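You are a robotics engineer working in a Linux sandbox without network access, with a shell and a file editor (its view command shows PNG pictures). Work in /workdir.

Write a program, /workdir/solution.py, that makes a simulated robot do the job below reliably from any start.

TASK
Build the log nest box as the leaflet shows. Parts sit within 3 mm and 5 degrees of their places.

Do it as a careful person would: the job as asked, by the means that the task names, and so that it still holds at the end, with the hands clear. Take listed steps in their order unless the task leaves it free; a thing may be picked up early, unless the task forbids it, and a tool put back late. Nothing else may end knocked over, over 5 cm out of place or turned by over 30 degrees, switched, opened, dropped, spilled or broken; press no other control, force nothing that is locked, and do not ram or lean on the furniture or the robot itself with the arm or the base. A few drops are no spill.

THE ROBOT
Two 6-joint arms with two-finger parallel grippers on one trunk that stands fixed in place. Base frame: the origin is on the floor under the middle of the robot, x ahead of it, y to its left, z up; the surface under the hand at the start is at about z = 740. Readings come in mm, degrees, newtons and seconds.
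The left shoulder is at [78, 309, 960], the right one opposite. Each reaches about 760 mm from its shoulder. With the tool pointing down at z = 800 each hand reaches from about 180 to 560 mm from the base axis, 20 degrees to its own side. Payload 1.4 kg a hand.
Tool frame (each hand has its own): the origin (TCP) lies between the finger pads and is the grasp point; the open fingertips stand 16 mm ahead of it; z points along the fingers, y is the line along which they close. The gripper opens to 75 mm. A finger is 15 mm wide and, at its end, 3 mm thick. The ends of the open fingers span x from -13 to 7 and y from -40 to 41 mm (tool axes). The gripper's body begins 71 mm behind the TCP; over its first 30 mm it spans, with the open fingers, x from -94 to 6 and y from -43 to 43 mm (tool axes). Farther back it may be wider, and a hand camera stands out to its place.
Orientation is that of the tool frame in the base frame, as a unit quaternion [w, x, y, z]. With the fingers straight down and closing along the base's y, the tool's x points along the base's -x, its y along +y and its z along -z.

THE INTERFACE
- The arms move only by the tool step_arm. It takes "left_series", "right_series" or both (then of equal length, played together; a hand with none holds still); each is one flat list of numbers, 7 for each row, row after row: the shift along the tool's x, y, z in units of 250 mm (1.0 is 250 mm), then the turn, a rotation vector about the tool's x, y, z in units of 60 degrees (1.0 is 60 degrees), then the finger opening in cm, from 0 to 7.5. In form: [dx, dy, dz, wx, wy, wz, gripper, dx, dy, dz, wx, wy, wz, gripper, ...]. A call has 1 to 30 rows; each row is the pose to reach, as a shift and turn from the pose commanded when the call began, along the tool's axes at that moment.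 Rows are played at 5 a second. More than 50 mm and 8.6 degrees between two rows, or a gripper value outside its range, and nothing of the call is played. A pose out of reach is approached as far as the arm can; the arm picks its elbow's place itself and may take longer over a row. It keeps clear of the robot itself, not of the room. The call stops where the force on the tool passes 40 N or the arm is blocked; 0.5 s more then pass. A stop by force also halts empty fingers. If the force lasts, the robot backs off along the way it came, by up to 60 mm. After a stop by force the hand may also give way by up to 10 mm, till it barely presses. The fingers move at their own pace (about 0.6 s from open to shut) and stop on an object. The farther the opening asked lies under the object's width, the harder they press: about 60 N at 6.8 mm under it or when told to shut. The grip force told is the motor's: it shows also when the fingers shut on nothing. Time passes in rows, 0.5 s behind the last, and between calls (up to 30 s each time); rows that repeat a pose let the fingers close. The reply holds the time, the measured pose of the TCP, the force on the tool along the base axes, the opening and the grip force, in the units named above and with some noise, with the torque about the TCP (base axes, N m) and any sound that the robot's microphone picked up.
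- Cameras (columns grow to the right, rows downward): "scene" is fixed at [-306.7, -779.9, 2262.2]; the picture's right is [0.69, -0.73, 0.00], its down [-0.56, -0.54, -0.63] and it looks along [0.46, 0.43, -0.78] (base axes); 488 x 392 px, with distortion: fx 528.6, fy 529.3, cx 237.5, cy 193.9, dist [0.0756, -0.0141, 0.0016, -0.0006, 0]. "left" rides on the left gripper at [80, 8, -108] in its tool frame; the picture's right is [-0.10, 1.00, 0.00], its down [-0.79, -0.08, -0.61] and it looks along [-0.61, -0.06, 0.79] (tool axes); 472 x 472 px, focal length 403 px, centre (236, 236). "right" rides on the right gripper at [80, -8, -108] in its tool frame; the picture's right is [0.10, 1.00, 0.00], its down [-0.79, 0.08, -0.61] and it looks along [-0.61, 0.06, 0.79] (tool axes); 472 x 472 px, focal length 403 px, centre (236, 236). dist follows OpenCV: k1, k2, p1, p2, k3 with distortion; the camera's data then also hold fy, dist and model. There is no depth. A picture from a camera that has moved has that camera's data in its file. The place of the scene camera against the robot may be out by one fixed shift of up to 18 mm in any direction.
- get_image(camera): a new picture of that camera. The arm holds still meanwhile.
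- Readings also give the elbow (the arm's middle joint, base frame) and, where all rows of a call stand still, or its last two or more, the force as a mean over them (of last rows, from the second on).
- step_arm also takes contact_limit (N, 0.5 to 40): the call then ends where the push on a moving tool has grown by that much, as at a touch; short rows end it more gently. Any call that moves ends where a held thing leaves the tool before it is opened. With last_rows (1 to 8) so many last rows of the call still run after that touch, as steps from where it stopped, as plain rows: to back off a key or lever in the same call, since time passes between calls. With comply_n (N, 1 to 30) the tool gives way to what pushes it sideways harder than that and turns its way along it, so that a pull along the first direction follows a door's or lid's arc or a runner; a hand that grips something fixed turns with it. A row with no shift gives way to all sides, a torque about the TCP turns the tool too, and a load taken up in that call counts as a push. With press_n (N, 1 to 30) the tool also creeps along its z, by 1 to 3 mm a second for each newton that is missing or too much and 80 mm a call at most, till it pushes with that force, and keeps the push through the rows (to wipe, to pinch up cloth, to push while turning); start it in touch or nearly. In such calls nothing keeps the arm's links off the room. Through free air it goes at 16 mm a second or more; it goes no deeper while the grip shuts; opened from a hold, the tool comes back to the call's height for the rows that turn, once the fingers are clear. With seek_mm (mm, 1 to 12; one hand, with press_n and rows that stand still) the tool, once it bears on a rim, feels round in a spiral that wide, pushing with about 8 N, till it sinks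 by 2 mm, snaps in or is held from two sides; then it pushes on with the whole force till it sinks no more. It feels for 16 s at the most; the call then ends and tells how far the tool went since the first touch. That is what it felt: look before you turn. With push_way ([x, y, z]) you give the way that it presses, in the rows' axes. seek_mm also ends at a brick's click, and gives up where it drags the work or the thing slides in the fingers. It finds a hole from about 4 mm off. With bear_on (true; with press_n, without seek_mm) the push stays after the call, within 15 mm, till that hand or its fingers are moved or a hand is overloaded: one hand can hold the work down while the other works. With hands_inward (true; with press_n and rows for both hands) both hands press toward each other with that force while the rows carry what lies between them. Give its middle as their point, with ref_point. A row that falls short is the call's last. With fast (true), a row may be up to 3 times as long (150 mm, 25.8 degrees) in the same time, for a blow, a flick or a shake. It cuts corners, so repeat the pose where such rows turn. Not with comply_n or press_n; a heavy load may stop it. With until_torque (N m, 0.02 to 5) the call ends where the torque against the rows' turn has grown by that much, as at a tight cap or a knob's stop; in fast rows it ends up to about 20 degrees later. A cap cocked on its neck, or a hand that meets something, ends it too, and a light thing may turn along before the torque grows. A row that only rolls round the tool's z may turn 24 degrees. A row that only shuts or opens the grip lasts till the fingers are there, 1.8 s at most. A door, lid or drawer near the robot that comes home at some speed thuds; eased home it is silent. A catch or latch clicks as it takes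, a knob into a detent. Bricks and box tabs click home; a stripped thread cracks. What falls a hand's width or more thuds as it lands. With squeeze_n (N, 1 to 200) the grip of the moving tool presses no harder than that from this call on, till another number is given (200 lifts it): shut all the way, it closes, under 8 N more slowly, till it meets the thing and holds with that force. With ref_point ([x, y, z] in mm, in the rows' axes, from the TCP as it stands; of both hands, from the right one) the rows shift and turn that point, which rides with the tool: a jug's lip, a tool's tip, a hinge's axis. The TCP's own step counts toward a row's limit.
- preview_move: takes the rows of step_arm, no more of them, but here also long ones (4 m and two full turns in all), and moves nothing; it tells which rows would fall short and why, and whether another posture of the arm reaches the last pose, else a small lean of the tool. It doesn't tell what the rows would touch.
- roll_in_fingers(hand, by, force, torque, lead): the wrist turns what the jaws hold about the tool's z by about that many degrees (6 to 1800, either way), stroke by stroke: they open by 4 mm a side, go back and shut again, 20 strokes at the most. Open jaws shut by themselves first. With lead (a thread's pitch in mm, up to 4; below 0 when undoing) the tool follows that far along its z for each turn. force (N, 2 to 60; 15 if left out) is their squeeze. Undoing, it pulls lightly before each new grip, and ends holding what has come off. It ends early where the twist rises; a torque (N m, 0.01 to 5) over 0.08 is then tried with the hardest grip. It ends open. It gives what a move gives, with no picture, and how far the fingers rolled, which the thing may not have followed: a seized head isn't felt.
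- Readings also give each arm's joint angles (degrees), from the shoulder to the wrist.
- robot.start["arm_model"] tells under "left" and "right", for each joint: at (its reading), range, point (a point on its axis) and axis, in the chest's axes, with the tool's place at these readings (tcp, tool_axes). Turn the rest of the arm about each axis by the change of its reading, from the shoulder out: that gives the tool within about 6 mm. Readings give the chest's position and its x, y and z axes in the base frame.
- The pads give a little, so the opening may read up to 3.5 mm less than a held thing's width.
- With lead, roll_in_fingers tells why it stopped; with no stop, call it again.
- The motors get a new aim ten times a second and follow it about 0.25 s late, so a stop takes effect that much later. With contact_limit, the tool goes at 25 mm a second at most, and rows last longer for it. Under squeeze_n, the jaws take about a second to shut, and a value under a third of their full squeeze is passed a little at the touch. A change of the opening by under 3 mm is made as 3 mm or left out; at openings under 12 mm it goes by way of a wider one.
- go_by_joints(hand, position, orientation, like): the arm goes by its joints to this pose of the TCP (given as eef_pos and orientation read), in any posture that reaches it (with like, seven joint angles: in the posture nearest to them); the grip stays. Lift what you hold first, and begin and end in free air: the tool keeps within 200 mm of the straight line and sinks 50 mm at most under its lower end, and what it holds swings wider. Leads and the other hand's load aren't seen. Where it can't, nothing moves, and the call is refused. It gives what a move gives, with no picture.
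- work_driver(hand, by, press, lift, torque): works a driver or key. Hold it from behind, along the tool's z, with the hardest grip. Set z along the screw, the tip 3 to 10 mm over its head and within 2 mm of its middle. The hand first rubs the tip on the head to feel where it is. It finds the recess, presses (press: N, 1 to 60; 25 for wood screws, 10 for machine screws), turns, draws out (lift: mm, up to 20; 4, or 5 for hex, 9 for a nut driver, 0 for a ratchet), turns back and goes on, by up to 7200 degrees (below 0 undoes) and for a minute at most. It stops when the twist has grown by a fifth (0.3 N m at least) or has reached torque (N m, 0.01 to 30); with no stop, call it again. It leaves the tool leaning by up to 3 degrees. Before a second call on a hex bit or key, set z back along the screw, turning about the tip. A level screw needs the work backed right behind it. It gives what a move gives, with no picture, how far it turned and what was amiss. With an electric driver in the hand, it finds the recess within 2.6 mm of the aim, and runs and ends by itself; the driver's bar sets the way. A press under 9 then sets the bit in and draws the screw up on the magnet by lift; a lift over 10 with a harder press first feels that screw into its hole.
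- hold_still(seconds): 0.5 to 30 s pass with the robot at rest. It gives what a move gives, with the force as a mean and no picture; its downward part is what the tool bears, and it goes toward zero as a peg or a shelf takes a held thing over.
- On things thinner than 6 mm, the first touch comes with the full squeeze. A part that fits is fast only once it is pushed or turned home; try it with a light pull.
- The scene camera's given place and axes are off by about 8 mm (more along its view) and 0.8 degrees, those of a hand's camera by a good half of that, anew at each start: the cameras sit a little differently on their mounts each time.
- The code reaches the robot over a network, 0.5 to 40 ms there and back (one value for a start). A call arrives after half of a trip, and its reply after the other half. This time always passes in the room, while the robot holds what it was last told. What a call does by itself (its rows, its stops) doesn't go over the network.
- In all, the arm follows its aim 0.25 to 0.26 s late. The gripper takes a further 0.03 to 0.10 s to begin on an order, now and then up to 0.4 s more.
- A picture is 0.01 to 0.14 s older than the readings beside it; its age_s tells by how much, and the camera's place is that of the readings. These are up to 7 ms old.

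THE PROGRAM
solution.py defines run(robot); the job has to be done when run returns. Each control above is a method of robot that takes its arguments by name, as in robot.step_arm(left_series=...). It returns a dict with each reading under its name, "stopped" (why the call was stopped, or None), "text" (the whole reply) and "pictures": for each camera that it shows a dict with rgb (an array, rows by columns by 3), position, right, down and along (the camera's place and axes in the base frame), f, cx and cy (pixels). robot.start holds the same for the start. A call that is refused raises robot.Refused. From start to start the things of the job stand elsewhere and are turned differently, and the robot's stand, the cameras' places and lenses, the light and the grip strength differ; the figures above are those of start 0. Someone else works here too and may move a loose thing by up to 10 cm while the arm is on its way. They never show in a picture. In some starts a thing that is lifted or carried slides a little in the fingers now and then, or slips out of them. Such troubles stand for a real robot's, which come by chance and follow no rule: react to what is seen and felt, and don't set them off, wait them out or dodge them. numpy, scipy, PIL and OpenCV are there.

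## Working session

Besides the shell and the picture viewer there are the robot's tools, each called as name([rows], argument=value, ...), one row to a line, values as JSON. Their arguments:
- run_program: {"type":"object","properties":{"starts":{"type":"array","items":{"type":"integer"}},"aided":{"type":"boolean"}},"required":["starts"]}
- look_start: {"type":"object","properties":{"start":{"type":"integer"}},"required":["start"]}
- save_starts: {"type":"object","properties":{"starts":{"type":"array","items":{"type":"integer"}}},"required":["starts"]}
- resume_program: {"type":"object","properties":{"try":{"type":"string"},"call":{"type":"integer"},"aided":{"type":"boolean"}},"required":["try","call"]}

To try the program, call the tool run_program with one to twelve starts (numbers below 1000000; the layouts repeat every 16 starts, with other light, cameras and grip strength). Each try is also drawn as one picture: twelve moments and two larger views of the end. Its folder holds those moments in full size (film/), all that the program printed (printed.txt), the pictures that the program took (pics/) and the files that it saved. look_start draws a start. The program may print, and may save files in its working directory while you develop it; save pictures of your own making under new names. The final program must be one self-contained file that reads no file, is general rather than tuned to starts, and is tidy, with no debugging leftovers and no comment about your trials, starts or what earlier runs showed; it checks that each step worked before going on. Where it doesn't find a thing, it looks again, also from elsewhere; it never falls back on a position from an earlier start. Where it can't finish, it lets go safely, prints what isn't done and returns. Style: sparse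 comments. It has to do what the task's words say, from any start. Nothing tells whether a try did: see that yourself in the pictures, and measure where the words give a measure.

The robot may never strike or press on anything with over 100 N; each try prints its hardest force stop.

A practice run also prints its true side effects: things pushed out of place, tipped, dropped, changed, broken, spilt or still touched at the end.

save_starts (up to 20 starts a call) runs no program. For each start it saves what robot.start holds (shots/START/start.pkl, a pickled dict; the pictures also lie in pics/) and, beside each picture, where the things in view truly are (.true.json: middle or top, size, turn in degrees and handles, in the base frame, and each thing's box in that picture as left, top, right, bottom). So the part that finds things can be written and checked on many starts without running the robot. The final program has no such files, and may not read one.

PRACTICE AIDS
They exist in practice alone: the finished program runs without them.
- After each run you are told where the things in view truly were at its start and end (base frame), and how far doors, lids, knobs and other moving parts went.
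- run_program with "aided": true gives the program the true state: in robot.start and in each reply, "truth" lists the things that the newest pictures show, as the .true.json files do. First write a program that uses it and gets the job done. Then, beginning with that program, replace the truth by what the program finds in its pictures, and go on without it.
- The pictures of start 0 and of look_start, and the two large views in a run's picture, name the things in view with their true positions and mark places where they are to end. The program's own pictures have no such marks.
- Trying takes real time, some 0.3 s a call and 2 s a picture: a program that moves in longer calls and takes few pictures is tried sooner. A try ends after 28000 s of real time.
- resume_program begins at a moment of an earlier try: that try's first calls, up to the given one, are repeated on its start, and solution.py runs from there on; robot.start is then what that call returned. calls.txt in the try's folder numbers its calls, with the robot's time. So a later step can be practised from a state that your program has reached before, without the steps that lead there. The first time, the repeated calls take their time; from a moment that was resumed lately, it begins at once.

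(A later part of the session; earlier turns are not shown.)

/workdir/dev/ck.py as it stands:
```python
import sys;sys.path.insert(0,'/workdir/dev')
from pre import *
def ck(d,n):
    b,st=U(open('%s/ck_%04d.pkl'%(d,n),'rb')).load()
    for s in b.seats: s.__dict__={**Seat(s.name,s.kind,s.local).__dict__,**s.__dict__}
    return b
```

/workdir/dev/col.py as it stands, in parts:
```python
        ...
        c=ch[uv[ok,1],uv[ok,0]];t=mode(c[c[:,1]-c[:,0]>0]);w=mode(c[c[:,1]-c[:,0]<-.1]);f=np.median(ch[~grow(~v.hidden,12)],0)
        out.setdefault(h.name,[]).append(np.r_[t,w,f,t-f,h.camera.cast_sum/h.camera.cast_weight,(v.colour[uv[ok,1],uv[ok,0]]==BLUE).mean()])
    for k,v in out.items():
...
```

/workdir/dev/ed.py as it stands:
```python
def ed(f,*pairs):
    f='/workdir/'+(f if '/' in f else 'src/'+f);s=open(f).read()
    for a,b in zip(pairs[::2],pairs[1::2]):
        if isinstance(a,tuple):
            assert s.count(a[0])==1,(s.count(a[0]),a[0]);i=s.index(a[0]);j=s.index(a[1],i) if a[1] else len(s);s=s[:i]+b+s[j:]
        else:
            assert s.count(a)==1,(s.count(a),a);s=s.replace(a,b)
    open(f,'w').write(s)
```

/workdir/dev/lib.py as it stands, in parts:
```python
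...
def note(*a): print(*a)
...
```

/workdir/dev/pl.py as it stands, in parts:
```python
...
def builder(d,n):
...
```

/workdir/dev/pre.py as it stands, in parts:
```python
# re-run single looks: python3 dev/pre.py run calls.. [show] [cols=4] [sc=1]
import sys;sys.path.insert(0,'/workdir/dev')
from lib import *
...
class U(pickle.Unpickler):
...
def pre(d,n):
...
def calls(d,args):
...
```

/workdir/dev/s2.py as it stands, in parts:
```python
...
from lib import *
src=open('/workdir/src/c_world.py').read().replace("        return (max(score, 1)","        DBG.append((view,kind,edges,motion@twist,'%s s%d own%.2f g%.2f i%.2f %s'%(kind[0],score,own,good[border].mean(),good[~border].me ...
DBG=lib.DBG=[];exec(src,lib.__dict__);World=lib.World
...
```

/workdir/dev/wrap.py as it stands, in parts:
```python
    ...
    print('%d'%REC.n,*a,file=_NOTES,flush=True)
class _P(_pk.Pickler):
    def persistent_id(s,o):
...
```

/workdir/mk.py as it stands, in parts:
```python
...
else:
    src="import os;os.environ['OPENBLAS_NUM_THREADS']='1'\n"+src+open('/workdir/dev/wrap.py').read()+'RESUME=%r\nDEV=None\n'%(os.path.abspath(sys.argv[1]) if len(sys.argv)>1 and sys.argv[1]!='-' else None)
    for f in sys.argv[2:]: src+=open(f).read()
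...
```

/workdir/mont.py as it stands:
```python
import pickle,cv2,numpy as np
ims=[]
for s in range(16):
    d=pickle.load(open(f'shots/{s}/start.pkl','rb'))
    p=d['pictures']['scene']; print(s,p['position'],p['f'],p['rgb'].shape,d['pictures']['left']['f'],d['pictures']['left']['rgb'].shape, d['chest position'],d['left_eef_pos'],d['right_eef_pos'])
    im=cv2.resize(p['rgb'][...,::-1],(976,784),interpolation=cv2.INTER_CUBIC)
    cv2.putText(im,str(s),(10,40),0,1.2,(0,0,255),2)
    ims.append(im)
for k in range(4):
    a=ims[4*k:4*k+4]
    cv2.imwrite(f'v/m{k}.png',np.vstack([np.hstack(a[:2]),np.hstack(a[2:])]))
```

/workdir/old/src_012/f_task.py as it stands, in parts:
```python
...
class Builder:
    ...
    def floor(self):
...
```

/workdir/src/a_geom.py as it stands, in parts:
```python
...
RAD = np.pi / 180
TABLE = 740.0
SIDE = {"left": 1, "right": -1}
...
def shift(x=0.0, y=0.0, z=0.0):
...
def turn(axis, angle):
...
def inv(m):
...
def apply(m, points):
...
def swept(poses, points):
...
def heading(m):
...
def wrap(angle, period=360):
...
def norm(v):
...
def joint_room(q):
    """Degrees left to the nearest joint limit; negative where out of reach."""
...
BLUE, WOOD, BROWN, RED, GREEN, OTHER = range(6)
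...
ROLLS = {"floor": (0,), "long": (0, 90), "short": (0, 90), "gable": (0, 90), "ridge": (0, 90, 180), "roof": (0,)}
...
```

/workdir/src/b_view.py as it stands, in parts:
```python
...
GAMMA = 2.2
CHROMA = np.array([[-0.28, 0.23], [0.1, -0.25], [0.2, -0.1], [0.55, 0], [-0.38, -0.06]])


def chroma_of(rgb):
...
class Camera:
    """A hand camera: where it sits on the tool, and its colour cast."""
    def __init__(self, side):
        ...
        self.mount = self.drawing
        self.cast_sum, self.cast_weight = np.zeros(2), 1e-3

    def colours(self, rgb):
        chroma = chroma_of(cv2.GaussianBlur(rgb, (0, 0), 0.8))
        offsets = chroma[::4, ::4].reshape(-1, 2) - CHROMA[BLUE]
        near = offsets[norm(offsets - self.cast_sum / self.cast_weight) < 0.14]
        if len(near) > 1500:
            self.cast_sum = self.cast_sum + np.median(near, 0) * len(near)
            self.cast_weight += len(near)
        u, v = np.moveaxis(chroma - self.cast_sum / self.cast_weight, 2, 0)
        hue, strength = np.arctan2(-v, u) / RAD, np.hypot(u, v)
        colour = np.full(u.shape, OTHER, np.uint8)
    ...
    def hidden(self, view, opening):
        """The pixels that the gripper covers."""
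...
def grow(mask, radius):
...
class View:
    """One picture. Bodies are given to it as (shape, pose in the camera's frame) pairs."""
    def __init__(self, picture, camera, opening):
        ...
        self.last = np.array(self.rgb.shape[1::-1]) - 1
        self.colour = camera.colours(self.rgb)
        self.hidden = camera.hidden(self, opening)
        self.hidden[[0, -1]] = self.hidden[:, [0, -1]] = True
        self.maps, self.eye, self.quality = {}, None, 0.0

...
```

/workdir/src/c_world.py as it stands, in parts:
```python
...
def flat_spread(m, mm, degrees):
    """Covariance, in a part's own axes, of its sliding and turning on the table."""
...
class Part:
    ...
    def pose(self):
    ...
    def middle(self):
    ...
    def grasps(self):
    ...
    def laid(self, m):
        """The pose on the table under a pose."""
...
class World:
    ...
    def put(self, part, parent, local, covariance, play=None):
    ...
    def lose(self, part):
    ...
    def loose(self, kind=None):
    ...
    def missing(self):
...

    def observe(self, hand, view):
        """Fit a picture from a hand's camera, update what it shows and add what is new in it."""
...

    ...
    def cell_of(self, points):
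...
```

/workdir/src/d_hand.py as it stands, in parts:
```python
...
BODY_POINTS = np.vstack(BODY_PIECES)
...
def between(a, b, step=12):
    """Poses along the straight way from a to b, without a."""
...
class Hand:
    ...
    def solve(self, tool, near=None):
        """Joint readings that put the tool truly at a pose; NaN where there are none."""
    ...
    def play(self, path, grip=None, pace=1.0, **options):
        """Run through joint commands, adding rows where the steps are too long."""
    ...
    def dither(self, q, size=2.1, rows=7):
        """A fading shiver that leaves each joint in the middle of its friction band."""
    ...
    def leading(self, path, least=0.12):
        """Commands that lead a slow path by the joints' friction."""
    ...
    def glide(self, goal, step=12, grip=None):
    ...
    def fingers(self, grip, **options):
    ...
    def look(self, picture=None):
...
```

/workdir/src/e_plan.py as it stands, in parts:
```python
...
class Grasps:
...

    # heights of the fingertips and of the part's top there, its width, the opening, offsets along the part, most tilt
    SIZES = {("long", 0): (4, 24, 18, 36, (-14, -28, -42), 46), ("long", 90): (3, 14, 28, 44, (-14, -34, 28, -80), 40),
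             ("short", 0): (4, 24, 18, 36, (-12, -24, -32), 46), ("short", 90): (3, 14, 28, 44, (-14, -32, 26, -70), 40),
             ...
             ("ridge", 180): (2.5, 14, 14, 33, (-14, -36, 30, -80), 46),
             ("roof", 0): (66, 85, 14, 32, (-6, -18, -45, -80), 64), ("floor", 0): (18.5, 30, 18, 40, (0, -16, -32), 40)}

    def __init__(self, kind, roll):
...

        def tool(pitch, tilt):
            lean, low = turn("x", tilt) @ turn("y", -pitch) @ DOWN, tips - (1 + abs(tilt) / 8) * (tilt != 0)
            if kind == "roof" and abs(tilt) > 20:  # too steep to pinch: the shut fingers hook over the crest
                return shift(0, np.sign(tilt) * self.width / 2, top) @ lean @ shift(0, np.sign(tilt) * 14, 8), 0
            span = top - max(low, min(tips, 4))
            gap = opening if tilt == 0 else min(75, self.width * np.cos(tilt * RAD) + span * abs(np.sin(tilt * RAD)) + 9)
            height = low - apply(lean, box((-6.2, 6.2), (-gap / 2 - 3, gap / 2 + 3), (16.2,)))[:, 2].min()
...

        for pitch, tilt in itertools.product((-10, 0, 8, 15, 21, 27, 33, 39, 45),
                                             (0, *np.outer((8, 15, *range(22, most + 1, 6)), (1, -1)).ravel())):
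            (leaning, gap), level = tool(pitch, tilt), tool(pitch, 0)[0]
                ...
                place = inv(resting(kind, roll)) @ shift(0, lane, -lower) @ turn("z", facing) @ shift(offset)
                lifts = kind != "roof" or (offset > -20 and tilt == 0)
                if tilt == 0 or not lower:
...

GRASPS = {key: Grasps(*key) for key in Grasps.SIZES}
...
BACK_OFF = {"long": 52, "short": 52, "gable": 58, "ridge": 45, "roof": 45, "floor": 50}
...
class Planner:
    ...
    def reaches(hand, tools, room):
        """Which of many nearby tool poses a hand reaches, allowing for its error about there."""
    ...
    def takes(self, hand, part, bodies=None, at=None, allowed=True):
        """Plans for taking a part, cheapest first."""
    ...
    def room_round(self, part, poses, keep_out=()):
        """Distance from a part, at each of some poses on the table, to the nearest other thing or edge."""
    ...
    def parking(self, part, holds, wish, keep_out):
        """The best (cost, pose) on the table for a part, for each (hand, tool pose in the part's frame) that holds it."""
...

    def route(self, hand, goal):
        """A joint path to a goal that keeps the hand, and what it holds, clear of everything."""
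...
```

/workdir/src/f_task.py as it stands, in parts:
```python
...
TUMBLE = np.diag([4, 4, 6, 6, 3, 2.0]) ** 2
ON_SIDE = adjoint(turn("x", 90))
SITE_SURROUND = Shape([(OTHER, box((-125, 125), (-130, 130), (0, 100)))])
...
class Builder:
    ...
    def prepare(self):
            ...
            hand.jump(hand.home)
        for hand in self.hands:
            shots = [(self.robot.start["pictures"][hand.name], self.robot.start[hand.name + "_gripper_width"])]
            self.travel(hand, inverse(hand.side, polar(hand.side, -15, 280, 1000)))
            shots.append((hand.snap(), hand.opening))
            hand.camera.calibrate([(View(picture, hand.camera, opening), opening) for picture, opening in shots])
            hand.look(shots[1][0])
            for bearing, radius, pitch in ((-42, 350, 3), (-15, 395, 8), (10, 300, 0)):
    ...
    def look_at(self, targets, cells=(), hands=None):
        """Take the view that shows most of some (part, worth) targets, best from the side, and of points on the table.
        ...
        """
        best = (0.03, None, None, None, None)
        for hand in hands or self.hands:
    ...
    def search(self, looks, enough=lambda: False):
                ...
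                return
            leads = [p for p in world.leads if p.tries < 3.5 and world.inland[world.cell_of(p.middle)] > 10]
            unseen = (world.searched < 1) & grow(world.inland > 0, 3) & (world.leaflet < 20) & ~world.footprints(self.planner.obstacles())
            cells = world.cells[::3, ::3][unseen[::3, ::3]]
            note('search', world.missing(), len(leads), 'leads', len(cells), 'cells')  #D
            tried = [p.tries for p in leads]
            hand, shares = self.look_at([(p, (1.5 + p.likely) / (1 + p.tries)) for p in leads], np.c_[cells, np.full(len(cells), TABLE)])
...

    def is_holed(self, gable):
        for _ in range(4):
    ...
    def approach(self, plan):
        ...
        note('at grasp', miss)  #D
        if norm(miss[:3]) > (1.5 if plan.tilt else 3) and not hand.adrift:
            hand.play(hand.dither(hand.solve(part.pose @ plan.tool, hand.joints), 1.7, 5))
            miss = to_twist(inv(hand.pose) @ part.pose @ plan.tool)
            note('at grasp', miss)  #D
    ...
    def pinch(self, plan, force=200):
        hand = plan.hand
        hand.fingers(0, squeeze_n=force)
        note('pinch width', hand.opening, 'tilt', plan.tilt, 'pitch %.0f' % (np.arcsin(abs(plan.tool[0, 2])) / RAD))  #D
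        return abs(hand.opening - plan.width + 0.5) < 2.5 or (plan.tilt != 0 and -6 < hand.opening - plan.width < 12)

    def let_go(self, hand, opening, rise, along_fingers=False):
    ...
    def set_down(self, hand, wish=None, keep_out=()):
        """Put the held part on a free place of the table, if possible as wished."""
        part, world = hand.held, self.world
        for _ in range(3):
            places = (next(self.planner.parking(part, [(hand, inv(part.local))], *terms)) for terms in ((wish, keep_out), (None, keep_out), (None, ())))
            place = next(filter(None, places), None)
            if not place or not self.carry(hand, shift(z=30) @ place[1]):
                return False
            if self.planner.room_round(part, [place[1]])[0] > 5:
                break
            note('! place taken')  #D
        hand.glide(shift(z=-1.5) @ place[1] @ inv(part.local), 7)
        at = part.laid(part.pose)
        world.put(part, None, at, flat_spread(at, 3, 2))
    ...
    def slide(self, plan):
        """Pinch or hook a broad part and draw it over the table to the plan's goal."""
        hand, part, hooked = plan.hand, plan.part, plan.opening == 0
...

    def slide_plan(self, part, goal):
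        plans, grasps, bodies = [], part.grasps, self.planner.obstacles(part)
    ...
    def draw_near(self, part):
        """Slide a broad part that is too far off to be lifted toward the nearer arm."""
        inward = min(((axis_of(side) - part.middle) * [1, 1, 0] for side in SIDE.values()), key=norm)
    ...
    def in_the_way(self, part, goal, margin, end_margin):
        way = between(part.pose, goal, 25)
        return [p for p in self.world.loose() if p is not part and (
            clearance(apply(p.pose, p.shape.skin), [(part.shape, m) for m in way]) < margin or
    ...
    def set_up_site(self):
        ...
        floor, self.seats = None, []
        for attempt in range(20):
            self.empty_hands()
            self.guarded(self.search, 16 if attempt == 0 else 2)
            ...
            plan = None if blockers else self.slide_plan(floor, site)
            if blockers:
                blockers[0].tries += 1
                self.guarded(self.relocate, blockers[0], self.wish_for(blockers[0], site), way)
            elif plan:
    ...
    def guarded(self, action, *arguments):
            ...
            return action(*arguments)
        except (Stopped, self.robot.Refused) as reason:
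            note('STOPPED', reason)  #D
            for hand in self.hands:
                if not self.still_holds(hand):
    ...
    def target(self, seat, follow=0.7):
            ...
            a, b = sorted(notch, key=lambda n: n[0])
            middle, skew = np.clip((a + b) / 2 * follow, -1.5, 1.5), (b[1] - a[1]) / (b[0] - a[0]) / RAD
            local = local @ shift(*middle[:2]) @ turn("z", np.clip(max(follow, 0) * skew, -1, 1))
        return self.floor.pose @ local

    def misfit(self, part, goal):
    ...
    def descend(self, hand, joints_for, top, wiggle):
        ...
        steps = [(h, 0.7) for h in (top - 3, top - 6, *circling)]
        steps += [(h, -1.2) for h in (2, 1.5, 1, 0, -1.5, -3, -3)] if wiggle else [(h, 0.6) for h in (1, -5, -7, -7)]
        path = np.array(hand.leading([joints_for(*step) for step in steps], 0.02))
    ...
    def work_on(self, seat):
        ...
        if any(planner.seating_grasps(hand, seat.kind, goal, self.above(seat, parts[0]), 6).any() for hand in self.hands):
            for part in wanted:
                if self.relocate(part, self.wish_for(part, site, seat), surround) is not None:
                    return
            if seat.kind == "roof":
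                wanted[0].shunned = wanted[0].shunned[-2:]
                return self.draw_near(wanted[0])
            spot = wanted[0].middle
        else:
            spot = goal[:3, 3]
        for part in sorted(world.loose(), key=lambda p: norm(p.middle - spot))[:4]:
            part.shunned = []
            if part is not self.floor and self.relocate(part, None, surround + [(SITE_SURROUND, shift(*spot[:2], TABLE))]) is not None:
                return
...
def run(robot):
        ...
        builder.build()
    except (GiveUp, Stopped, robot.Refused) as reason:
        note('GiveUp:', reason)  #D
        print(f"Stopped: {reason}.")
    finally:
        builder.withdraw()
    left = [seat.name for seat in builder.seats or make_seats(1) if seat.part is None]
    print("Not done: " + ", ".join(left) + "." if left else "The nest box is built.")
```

```bash
cd /workdir && cat > /tmp/e1.py <<'EOF'
import sys;sys.path.insert(0,'/workdir/dev')
from ed import ed
ed('b_view.py',
'''        self.cast_sum, self.cast_weight = np.zeros(2), 1e-3

    def colours(self, rgb):
        chroma = chroma_of(cv2.GaussianBlur(rgb, (0, 0), 0.8))
        offsets = chroma[::4, ::4].reshape(-1, 2) - CHROMA[BLUE]
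        near = offsets[norm(offsets - self.cast_sum / self.cast_weight) < 0.14]
        if len(near) > 1500:
            self.cast_sum = self.cast_sum + np.median(near, 0) * len(near)
            self.cast_weight += len(near)
        u, v = np.moveaxis(chroma - self.cast_sum / self.cast_weight, 2, 0)
''','''        self.cast, self.cast_weight = np.zeros(2), 0

    def colours(self, rgb, gripper):
        """Name each pixel's colour. The cast is guessed from the grey gripper, then learnt from the blue table."""
        chroma = chroma_of(cv2.GaussianBlur(rgb, (0, 0), 0.8))
        if not self.cast_weight:
            self.cast = np.median(chroma[~grow(~gripper, 12)], 0) - GRIPPER_CHROMA
        offsets, cast = chroma[::4, ::4].reshape(-1, 2) - CHROMA[BLUE], self.cast
        for _ in range(2):
            near = offsets[norm(offsets - cast) < 0.14]
            cast = np.median(near, 0) if len(near) else cast
        if len(near) > 1500:
            self.cast_weight += len(near)
            self.cast = self.cast + (cast - self.cast) * len(near) / self.cast_weight
        u, v = np.moveaxis(chroma - self.cast, 2, 0)
''',
'''[0.55, 0], [-0.38, -0.06]])
''','''[0.55, 0], [-0.38, -0.06]])
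GRIPPER_CHROMA = np.array([-0.05, 0.04])
''',
'''        self.colour = camera.colours(self.rgb)
        self.hidden = camera.hidden(self, opening)
''','''        self.hidden = camera.hidden(self, opening)
        self.colour = camera.colours(self.rgb, self.hidden)
''')
ed('c_world.py',
'''    def observe(self, hand, view):''','''    def open_leads(self, tries):
        """Unsure sightings on the table that may be missing parts and are worth another look."""
        near = grow(self.inland > 0, 2)
        return [p for p in self.leads if p.tries < tries and near[self.cell_of(p.middle)] and self.missing()]

    def observe(self, hand, view):''')
ed('e_plan.py',
'''the opening, offsets along the part, most tilt''','''the opening, offsets along the part, most tilt
    # of a pinch; tilted more, the shut fingers hook over its far edge''',
'''(-6, -18, -45, -80), 64)''','''(-6, -18, -45, -80), 15)''',
'''            if kind == "roof" and abs(tilt) > 20:  # too steep to pinch: the shut fingers hook over the crest
''','''            if abs(tilt) > most:
''',
'''span * abs(np.sin(tilt * RAD)) + 9)''','''span * abs(np.sin(tilt * RAD)) + 12)''',
'''*range(22, most + 1, 6))''','''*range(22, 65, 6))''',
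'''lifts = kind != "roof" or (offset > -20 and tilt == 0)''','''lifts = gap > 0 and (kind != "roof" or (offset > -20 and tilt == 0))''')
ed('f_task.py',
'''            leads = [p for p in world.leads if p.tries < 3.5 and world.inland[world.cell_of(p.middle)] > 10]
''','''            leads = world.open_leads(3.5)
''',
'''        if norm(miss[:3]) > (1.5 if plan.tilt else 3) and not hand.adrift:
            hand.play(hand.dither(hand.solve(part.pose @ plan.tool, hand.joints), 1.7, 5))
''','''        if norm(miss[:3]) > 3 and not hand.adrift:
            if plan.tilt:
                hand.glide(part.pose @ plan.tool)
            else:
                hand.play(hand.dither(hand.solve(part.pose @ plan.tool, hand.joints), 1.7, 5))
''',
'''        hand = plan.hand
        hand.fingers(0, squeeze_n=force)
''','''        hand = plan.hand
        if abs(plan.tilt) > 20:  # half shut, the upper finger can come down farther behind the part
            hand.glide(shift(z=-7 * abs(np.sin(plan.tilt * RAD))) @ hand.pose, 3, plan.opening - 10)
        hand.fingers(0, squeeze_n=force)
''',
('''        part, world = hand.held, self.world
        for _ in range(3):
            places''','''        at = part.laid(part.pose)'''),
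'''        part, world = hand.held, self.world
        for _ in range(3):
            place, lean = self.planner.place_for(hand, wish, keep_out)
            if place is None or not self.carry(hand, shift(z=30) @ place @ lean):
                return False
            if self.planner.room_round(part, [place])[0] > 5:
                break
            note('! place taken')  #D
        hand.glide(shift(z=-1.5) @ place @ lean @ inv(part.local), 7)
''',
('''        """Pinch or hook a broad part''','''    def slide_plan'''),
'''        """Pinch or hook a part and draw it over the table to the plan's goal."""
        hand, part, world, hooked = plan.hand, plan.part, self.world, plan.opening == 0
        if not self.approach(plan):
            return False
        if hooked or self.pinch(plan, 14 if plan.tilt else 200):
            hold = inv(part.pose) @ shift(z=-5 if hooked else 1.5) @ hand.pose
            path = [hand.solve(m @ hold) for m in between(part.pose, plan.goal, 14)]
            hand.play(hand.leading(list(itertools.takewhile(lambda q: joint_room(q) > -3, path))))
            at = part.laid(hand.pose @ inv(hold))
            world.put(part, None, at, flat_spread(at, 7 + 5 * hooked, 5 + 2 * hooked))
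            part.shunned = []
            if hooked and len(ROLLS[part.kind]) > 1:  # it may have rolled over
                world.lose(part)
        self.let_go(hand, plan.opening, BACK_OFF[part.kind], not hooked)
        hand.look()
        note('slid', part.kind, part in self.world.parts, part.middle, heading(part.pose), 'goal', plan.goal[:2, 3], heading(plan.goal), plan.tilt)  #D
        return True

''',
'''        for hand in self.hands:
            pull = (inv(part.pose) @ goal)[:2, 3]
            allowed = self.planner.reaches(hand, goal @ grasps.tool, 5)
            allowed &= (grasps.opening > 0) | (np.sign(grasps.tool[:, 1, 2]) * pull[1] < -0.9 * norm(pull))
            for plan in self.planner.takes(hand, part, allowed=allowed):
''','''        pull, across = (goal - part.pose)[:3, 3], np.cross([0, 0, 1], part.pose[:3, 0])
        fitting = (grasps.opening > 0) | (np.sign((part.pose @ grasps.tool)[:, :3, 2] @ across) * (pull @ across) < -0.9 * norm(pull))
        for hand in self.hands:
            for plan in self.planner.takes(hand, part, allowed=fitting & self.planner.reaches(hand, goal @ grasps.tool, 5)):
''',
'''Slide a broad part that is too far off''','''Slide a part that is too far off''',
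'''        return [p for p in self.world.loose() if p is not part and (''','''        return [p for p in self.world.loose() + self.world.open_leads(5.5) if p is not part and (''',
'''            if blockers:
                blockers[0].tries += 1
''','''            if blockers and blockers[0] in self.world.leads:
                self.guarded(self.inspect, blockers[:1], (), 1)
            elif blockers:
                blockers[0].tries += 1
''',
('''            tried = [p.tries for p in leads]''','''    def is_holed'''),
'''            if not self.inspect(leads, np.c_[cells, np.full(len(cells), TABLE)]):
                world.searched[:], world.leads, world.upset = 0, [], True

    def inspect(self, leads, cells, least=0):
        """Look at some leads and points of the table, and count the look for each lead in view."""
        tried = [p.tries for p in leads]
        hand, shares = self.look_at([(p, (1.5 + p.likely) / (1 + p.tries)) for p in leads], cells)
        for lead, tries, share in zip(leads, tried, shares):
            for p in self.world.leads:
                p.tries = tries + max(share ** 3, least) if norm(p.middle - lead.middle) < 30 else p.tries
        return hand

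''',
'''        best = (0.03, None, None, None, None)''','''        best = (0.03, None, None, None, np.zeros(len(targets)))''',
'''        for attempt in range(20):
            self.empty_hands()''','''        for attempt in range(30):
            self.empty_hands()''',
'''        except (Stopped, self.robot.Refused) as reason:
            note('STOPPED', reason)  #D
''','''        except (Stopped, self.robot.Refused, ValueError) as reason:
            note('STOPPED', reason, _tb.format_exc() if isinstance(reason, ValueError) else '')  #D
''',
('''            if seat.kind == "roof":
                wanted[0].shunned''','''            spot = wanted[0].middle'''),
'''            for part in wanted:
                part.shunned = part.shunned[-2:]
                if part.parent is None and self.draw_near(part) is not None:
                    return
''',
'''        for part in sorted(world.loose(), key=lambda p: norm(p.middle - spot))[:4]:
            part.shunned = []
            if part is not self.floor and self.relocate(''','''        for part in sorted(world.loose(), key=lambda p: norm(p.middle - spot)):
            part.shunned = []
            if part is not self.floor and norm(part.middle - spot) < 260 and self.relocate(''',
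'''            middle, skew = np.clip((a + b) / 2 * follow, -1.5, 1.5), (b[1] - a[1]) / (b[0] - a[0]) / RAD
            local = local @ shift(*middle[:2]) @ turn("z", np.clip(max(follow, 0) * skew, -1, 1))
        return self.floor.pose @ local
''','''            middle, skew = np.clip((a + b) / 2 * follow, -2.5, 2.5), (b[1] - a[1]) / (b[0] - a[0]) / RAD
            local = local @ shift(*middle[:2]) @ turn("z", np.clip(max(follow, 0) * skew, -1, 1))
        return shift(x=min(follow, 0) * OUTWARD_CREEP) @ self.floor.pose @ local
''',
'''[(h, -1.2) for h in''','''[(h, -2) for h in''',
'''ON_SIDE = adjoint''','''OUTWARD_CREEP = 0.5  # pressing down, the soft arms push a log away from the robot
ON_SIDE = adjoint''',
'''    except (GiveUp, Stopped, robot.Refused) as reason:
        note('GiveUp:', reason)  #D
        print(f"Stopped: {reason}.")
    finally:
        builder.withdraw()
''','''    except Exception as reason:
        note('GiveUp:', reason, '' if isinstance(reason, GiveUp) else _tb.format_exc())  #D
        print(f"Stopped: {reason}.")
    builder.withdraw()
''')
ed('e_plan.py',
'''    def route(self, hand, goal):''','''    def place_for(self, hand, wish, keep_out):
        """A place for the held part, and its pose against that place when let go: level if possible, else on one end."""
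        part = hand.held
        for angle, terms in itertools.product((0, 5, -5, 14, -14, 28, -28), ((wish, keep_out), (None, keep_out), (None, ()))):
            m = turn("y", angle) @ part.rest
            lean = inv(part.rest) @ shift(z=-apply(m, part.shape.corners)[:, 2].min()) @ m
            found = next(self.parking(part, [(hand, lean @ inv(part.local))], *terms))
            if found:
                return found[1], lean
        return None, None

    def route(self, hand, goal):''')
EOF
python3 /tmp/e1.py && python3 mk.py && cat dev/pre.py | head -30 && grep -n "cast_sum" -r dev/*.py | cut -c1-80
```

```text
# re-run single looks: python3 dev/pre.py run calls.. [show] [cols=4] [sc=1]
import sys;sys.path.insert(0,'/workdir/dev')
from lib import *
import lib,zlib,io
class U(pickle.Unpickler):
    def persistent_load(s,i): return None if i=='robot' else SHAPES[i[6:]] if i.startswith('shape:') else getattr(lib,i[6:])
def pre(d,n):
    h,pic=U(io.BytesIO(zlib.decompress(open('%s/pre/%04d.z'%(d,n),'rb').read()))).load();pic['rgb']=cv2.imdecode(pic['rgb'],1)
    w=h.world;stale='inland' not in w.__dict__;w.__dict__={**World().__dict__,**w.__dict__}
    if stale:
        v=View(pic,h.camera,h.opening);v.eye=h.pose@h.camera.mount;w.note_table(v,np.ones(v.colour.shape,bool))
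    for p in w.parts+w.leads:
        old='play' not in p.__dict__;p.__dict__={**Part(p.kind,p.local,90*p.__dict__.get('fallen',0)).__dict__,**p.__dict__}
        if old and p.parent is h: p.play=np.diag([5,.3,4,1,5,.7])**2
        if old and isinstance(p.parent,Part) and p.seat is None: p.play=np.diag([4,4,6,6,3,2.])**2
    return h,pic
def calls(d,args):
    N=sorted(int(f[:4]) for f in os.listdir(d+'/pre'))
    for a in args:
        if a[0].isdigit():
            lo,hi=map(int,(a.split('-')*2)[:2] if '-' in a else (a,a));yield from (n for n in N if lo<=n<=hi)
if __name__=='__main__':
    d=sys.argv[1];ims=[];opt=dict(a.split('=') for a in sys.argv if '=' in a)
    for n in calls(d,sys.argv[2:]):
        h,pic=pre(d,n);w=h.world;lib.note=lambda *a:print('   ',*a);P={p:p.local for p in w.parts};t0=h.pose;t=time.time()
        h.look(pic);v=h.view
        print(n,'t %.1f q %.2f'%(time.time()-t,v.quality),'tool',to_twist(inv(t0)@h.pose).round(1),*['%s %s q%.2f'%(p.kind,to_twist(inv(P[p])@p.local).round(1),p.quality) for p in w.parts if p in P and p.play is not None],
              *['+%s%s'%(p.kind,p.middle[:2].round()) for p in w.parts if p not in P],*['-%s%s'%(p.kind,p.middle[:2].round()) for p in P if p not in w.parts])
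        ims.append(overlay(v,w,v.eye,float(opt.get('sc',1)),'%d q%.2f'%(n,v.quality)))
    mont(ims,int(opt.get('cols',4)),'/workdir/v/a.png')
dev/col.py:13:        out.setdefault(h.name,[]).append(np.r_[t,w,f,t-f,h.camera.
```

```bash
cd /workdir && python3 - <<'EOF'
import sys;sys.path.insert(0,'/workdir/dev')
from ed import ed
ed('dev/wrap.py','class _P(_pk.Pickler):',"Camera.cast=property(lambda s:s.__dict__['cast'] if 'cast' in s.__dict__ else s.cast_sum/s.cast_weight,lambda s,v:s.__dict__.__setitem__('cast',v))\nclass _P(_pk.Pickler):")
ed('dev/pre.py','class U(pickle',"Camera.cast=property(lambda s:s.__dict__['cast'] if 'cast' in s.__dict__ else s.cast_sum/s.cast_weight,lambda s,v:s.__dict__.__setitem__('cast',v))\nclass U(pickle")
ed('dev/col.py','h.camera.cast_sum/h.camera.cast_weight','h.camera.cast')
EOF
cat dev/lib.py | head -20; python3 mk.py; cat > /tmp/t1.py <<'EOF'
import sys;sys.path.insert(0,'/workdir/dev')
from ck import *
import lib
b=ck('runs/015_start4',324)
p=[p for p in b.world.loose('long')][0];print(p.middle,heading(p.pose),p.roll)
b.slide=lambda plan:print('slide',plan.hand.name,plan.tilt,plan.opening,plan.goal[:3,3],(p.pose@plan.tool)[:3,3],plan.hand.solve(p.pose@plan.tool)) or True
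t=time.time();print(b.draw_near(p),time.time()-t)
for dx in (-10,-20,-40,-60):
    p.local=shift(dx)@p.local;t=time.time();print(p.middle,b.draw_near(p),time.time()-t);p.local=shift(-dx)@p.local
print({k:len(g.cost) for k,g in GRASPS.items()})
# colour cast from scratch
for d in ('runs/015_start15','runs/013_start2','runs/015_start3'):
  cams={s:Camera(SIDE[s]) for s in SIDE}
  for n in calls(d,['1-19']):
    h,pic=pre(d,n);c=cams[h.name];c.mount=h.camera.mount;v=View(pic,c,h.opening);print(h.name[0],c.cast.round(2),'%.2f'%(v.colour==BLUE).mean(),end=' | ')
  print()
EOF
python3 /tmp/t1.py
```

```text
import os;os.environ['OPENBLAS_NUM_THREADS']='1'
import pickle,time,json,sys,glob
for f in sorted(glob.glob('/workdir/src/[a-x]_*.py')): exec(compile(open(f).read(),f,'exec'))
np.set_printoptions(precision=2,suppress=True,linewidth=200)
from mont import mont
def note(*a): print(*a)
def truth(s):
    T={}
    for c in ['scene','left','right']:
        for t in json.load(open(f'/workdir/shots/{s}/pics/000_{c}.true.json'))['things']:
            n={'nest box floor':'floor','long log':'long','short log':'short','holed gable':'gable','plain gable':'gable'}[t['name']]
            T[tuple(t['centre'])]=(n,np.array([*t['centre'][:2],t['yaw']],float),t['name'])
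    return list(T.values())
def overlay(view,world,eye,sc=1,text=''):
    im=cv2.resize(view.rgb[...,::-1].astype(np.uint8),None,fx=sc,fy=sc,interpolation=cv2.INTER_CUBIC)
    P=[p for p in world.parts if World.in_sight(view,p)]
    if P:
        e=view.edges([(p.shape,inv(eye)@p.pose) for p in P],range(len(P)),4 if sc==1 else 3)
        col=dict(long=(0,0,255),short=(255,0,255),gable=(0,140,0),ridge=(0,255,255),floor=(255,255,0),roof=(255,255,255))
        for u,b in zip(e.uv,e.body): cv2.circle(im,tuple(np.round(((u+.5)*sc-.5)*8).astype(int)),5,(0,0,0) if P[b].roll else col[P[b].kind],-1,cv2.LINE_AA,3)Traceback (most recent call last):
  File "/tmp/t1.py", line 4, in <module>
    b=ck('runs/015_start4',324)
  File "/workdir/dev/ck.py", line 4, in ck
    b,st=U(open('%s/ck_%04d.pkl'%(d,n),'rb')).load()
           ~~~~^^^^^^^^^^^^^^^^^^^^^^^^^^^^^
FileNotFoundError: [Errno 2] No such file or directory: 'runs/015_start4/ck_0324.pkl'
```

```bash
cd /workdir && ls runs/015_start4 | grep ck_ | tr '\n' ' '; sed -i 's/,324)/,338)/' /tmp/t1.py; python3 /tmp/t1.py
```

```text
ck_0019.pkl ck_0059.pkl ck_0079.pkl ck_0095.pkl ck_0118.pkl ck_0133.pkl ck_0149.pkl ck_0166.pkl ck_0182.pkl ck_0197.pkl ck_0217.pkl ck_0231.pkl ck_0250.pkl ck_0266.pkl ck_0281.pkl ck_0290.pkl ck_0305.pkl ck_0321.pkl ck_0338.pkl ck_0350.pkl ck_0362.pkl ck_0375.pkl ck_0387.pkl ck_0399.pkl ck_0411.pkl ck_0423.pkl ck_0435.pkl ck_0447.pkl ck_0459.pkl ck_0471.pkl [775.37  54.48 749.  ] 79.48567317041861 90
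None 0.037096500396728516
[765.37  54.48 749.  ] None 0.03245210647583008
[755.37  54.48 749.  ] None 0.06417441368103027
slide right -40 40.51990811388332 [683.54 138.59 749.  ] [707.51 -21.71 764.59] [ 24.11  80.57  39.72   7.38  76.1  -64.48]
[735.37  54.48 749.  ] True 0.4022974967956543
slide left 40 40.51990811388332 [622.93 229.98 749.  ] [704.18  70.8  765.17] [ 21.46  81.73  32.52  26.61  85.15 -79.75]
[715.37  54.48 749.  ] True 0.0368809700012207
{('long', 0): 1188, ('long', 90): 1584, ('short', 0): 1188, ('short', 90): 1584, ('gable', 0): 792, ('gable', 90): 756, ('ridge', 0): 1188, ('ridge', 90): 1584, ('ridge', 180): 1584, ('roof', 0): 1512, ('floor', 0): 2268}
l [ 0.02 -0.04] 0.38 | l [ 0.03 -0.05] 0.35 | l [ 0.02 -0.05] 0.36 | l [ 0.02 -0.05] 0.52 | r [ 0.17 -0.13] 0.44 | r [ 0.16 -0.13] 0.37 | r [ 0.16 -0.13] 0.46 | r [ 0.17 -0.14] 0.56 | 
l [-0.03  0.02] 0.40 | l [-0.03  0.01] 0.46 | l [-0.03  0.01] 0.39 | l [-0.03  0.01] 0.46 | r [-0.08  0.06] 0.42 | r [-0.09  0.06] 0.42 | r [-0.09  0.06] 0.36 | r [-0.08  0.05] 0.51 | 
l [-0.02  0.01] 0.47 | l [-0.02  0.02] 0.45 | l [-0.02  0.01] 0.32 | l [-0.01  0.01] 0.59 | r [ 0.03 -0.03] 0.47 | r [ 0.03 -0.03] 0.51 | r [ 0.03 -0.03] 0.45 | r [ 0.03 -0.03] 0.54 | 
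```

```bash
cd /workdir && cat > /tmp/t1.py <<'EOF'
import sys;sys.path.insert(0,'/workdir/dev')
from ck import *
import lib
b=ck('runs/015_start4',338)
p=[p for p in b.world.loose('long')][0];g=p.grasps
for dx in (0,-10,-20,-40):
  at=shift(dx)@p.pose
  for h in b.hands:
    q=np.array([h.solve(at@t) for t in g.tool]);r=joint_room(q);ok=r>0
    print(dx,h.name,ok.sum(),[(int(g.tilt[i]),int(g.opening[i]),int(r[i]),int(g.tool[i][0,3]),int(swept([at@g.tool[i]],BODY_POINTS)[...,2].min()-TABLE)) for i in np.argsort(-r)[:6] if ok[i]], len(list(b.planner.takes(h,p,at=at))))
EOF
python3 /tmp/t1.py
```

```text
0 left 0 [] 0
0 right 0 [] 0
-10 left 0 [] 0
-10 right 0 [] 0
-20 left 0 [] 0
-20 right 0 [] 0
-40 left 12 [(64, 0, 9, 77, 7), (64, 0, 9, 77, 8), (64, 0, 7, 76, 5), (64, 0, 5, 31, 7), (64, 0, 5, 78, 9), (64, 0, 4, 30, 5)] 0
-40 right 9 [(-40, 40, 18, -80, 1), (-64, 0, 14, -74, -2), (-40, 40, 13, -80, 14), (-64, 0, 12, -74, 2), (-58, 0, 9, -74, -2), (-64, 0, 8, -75, 4)] 2
```

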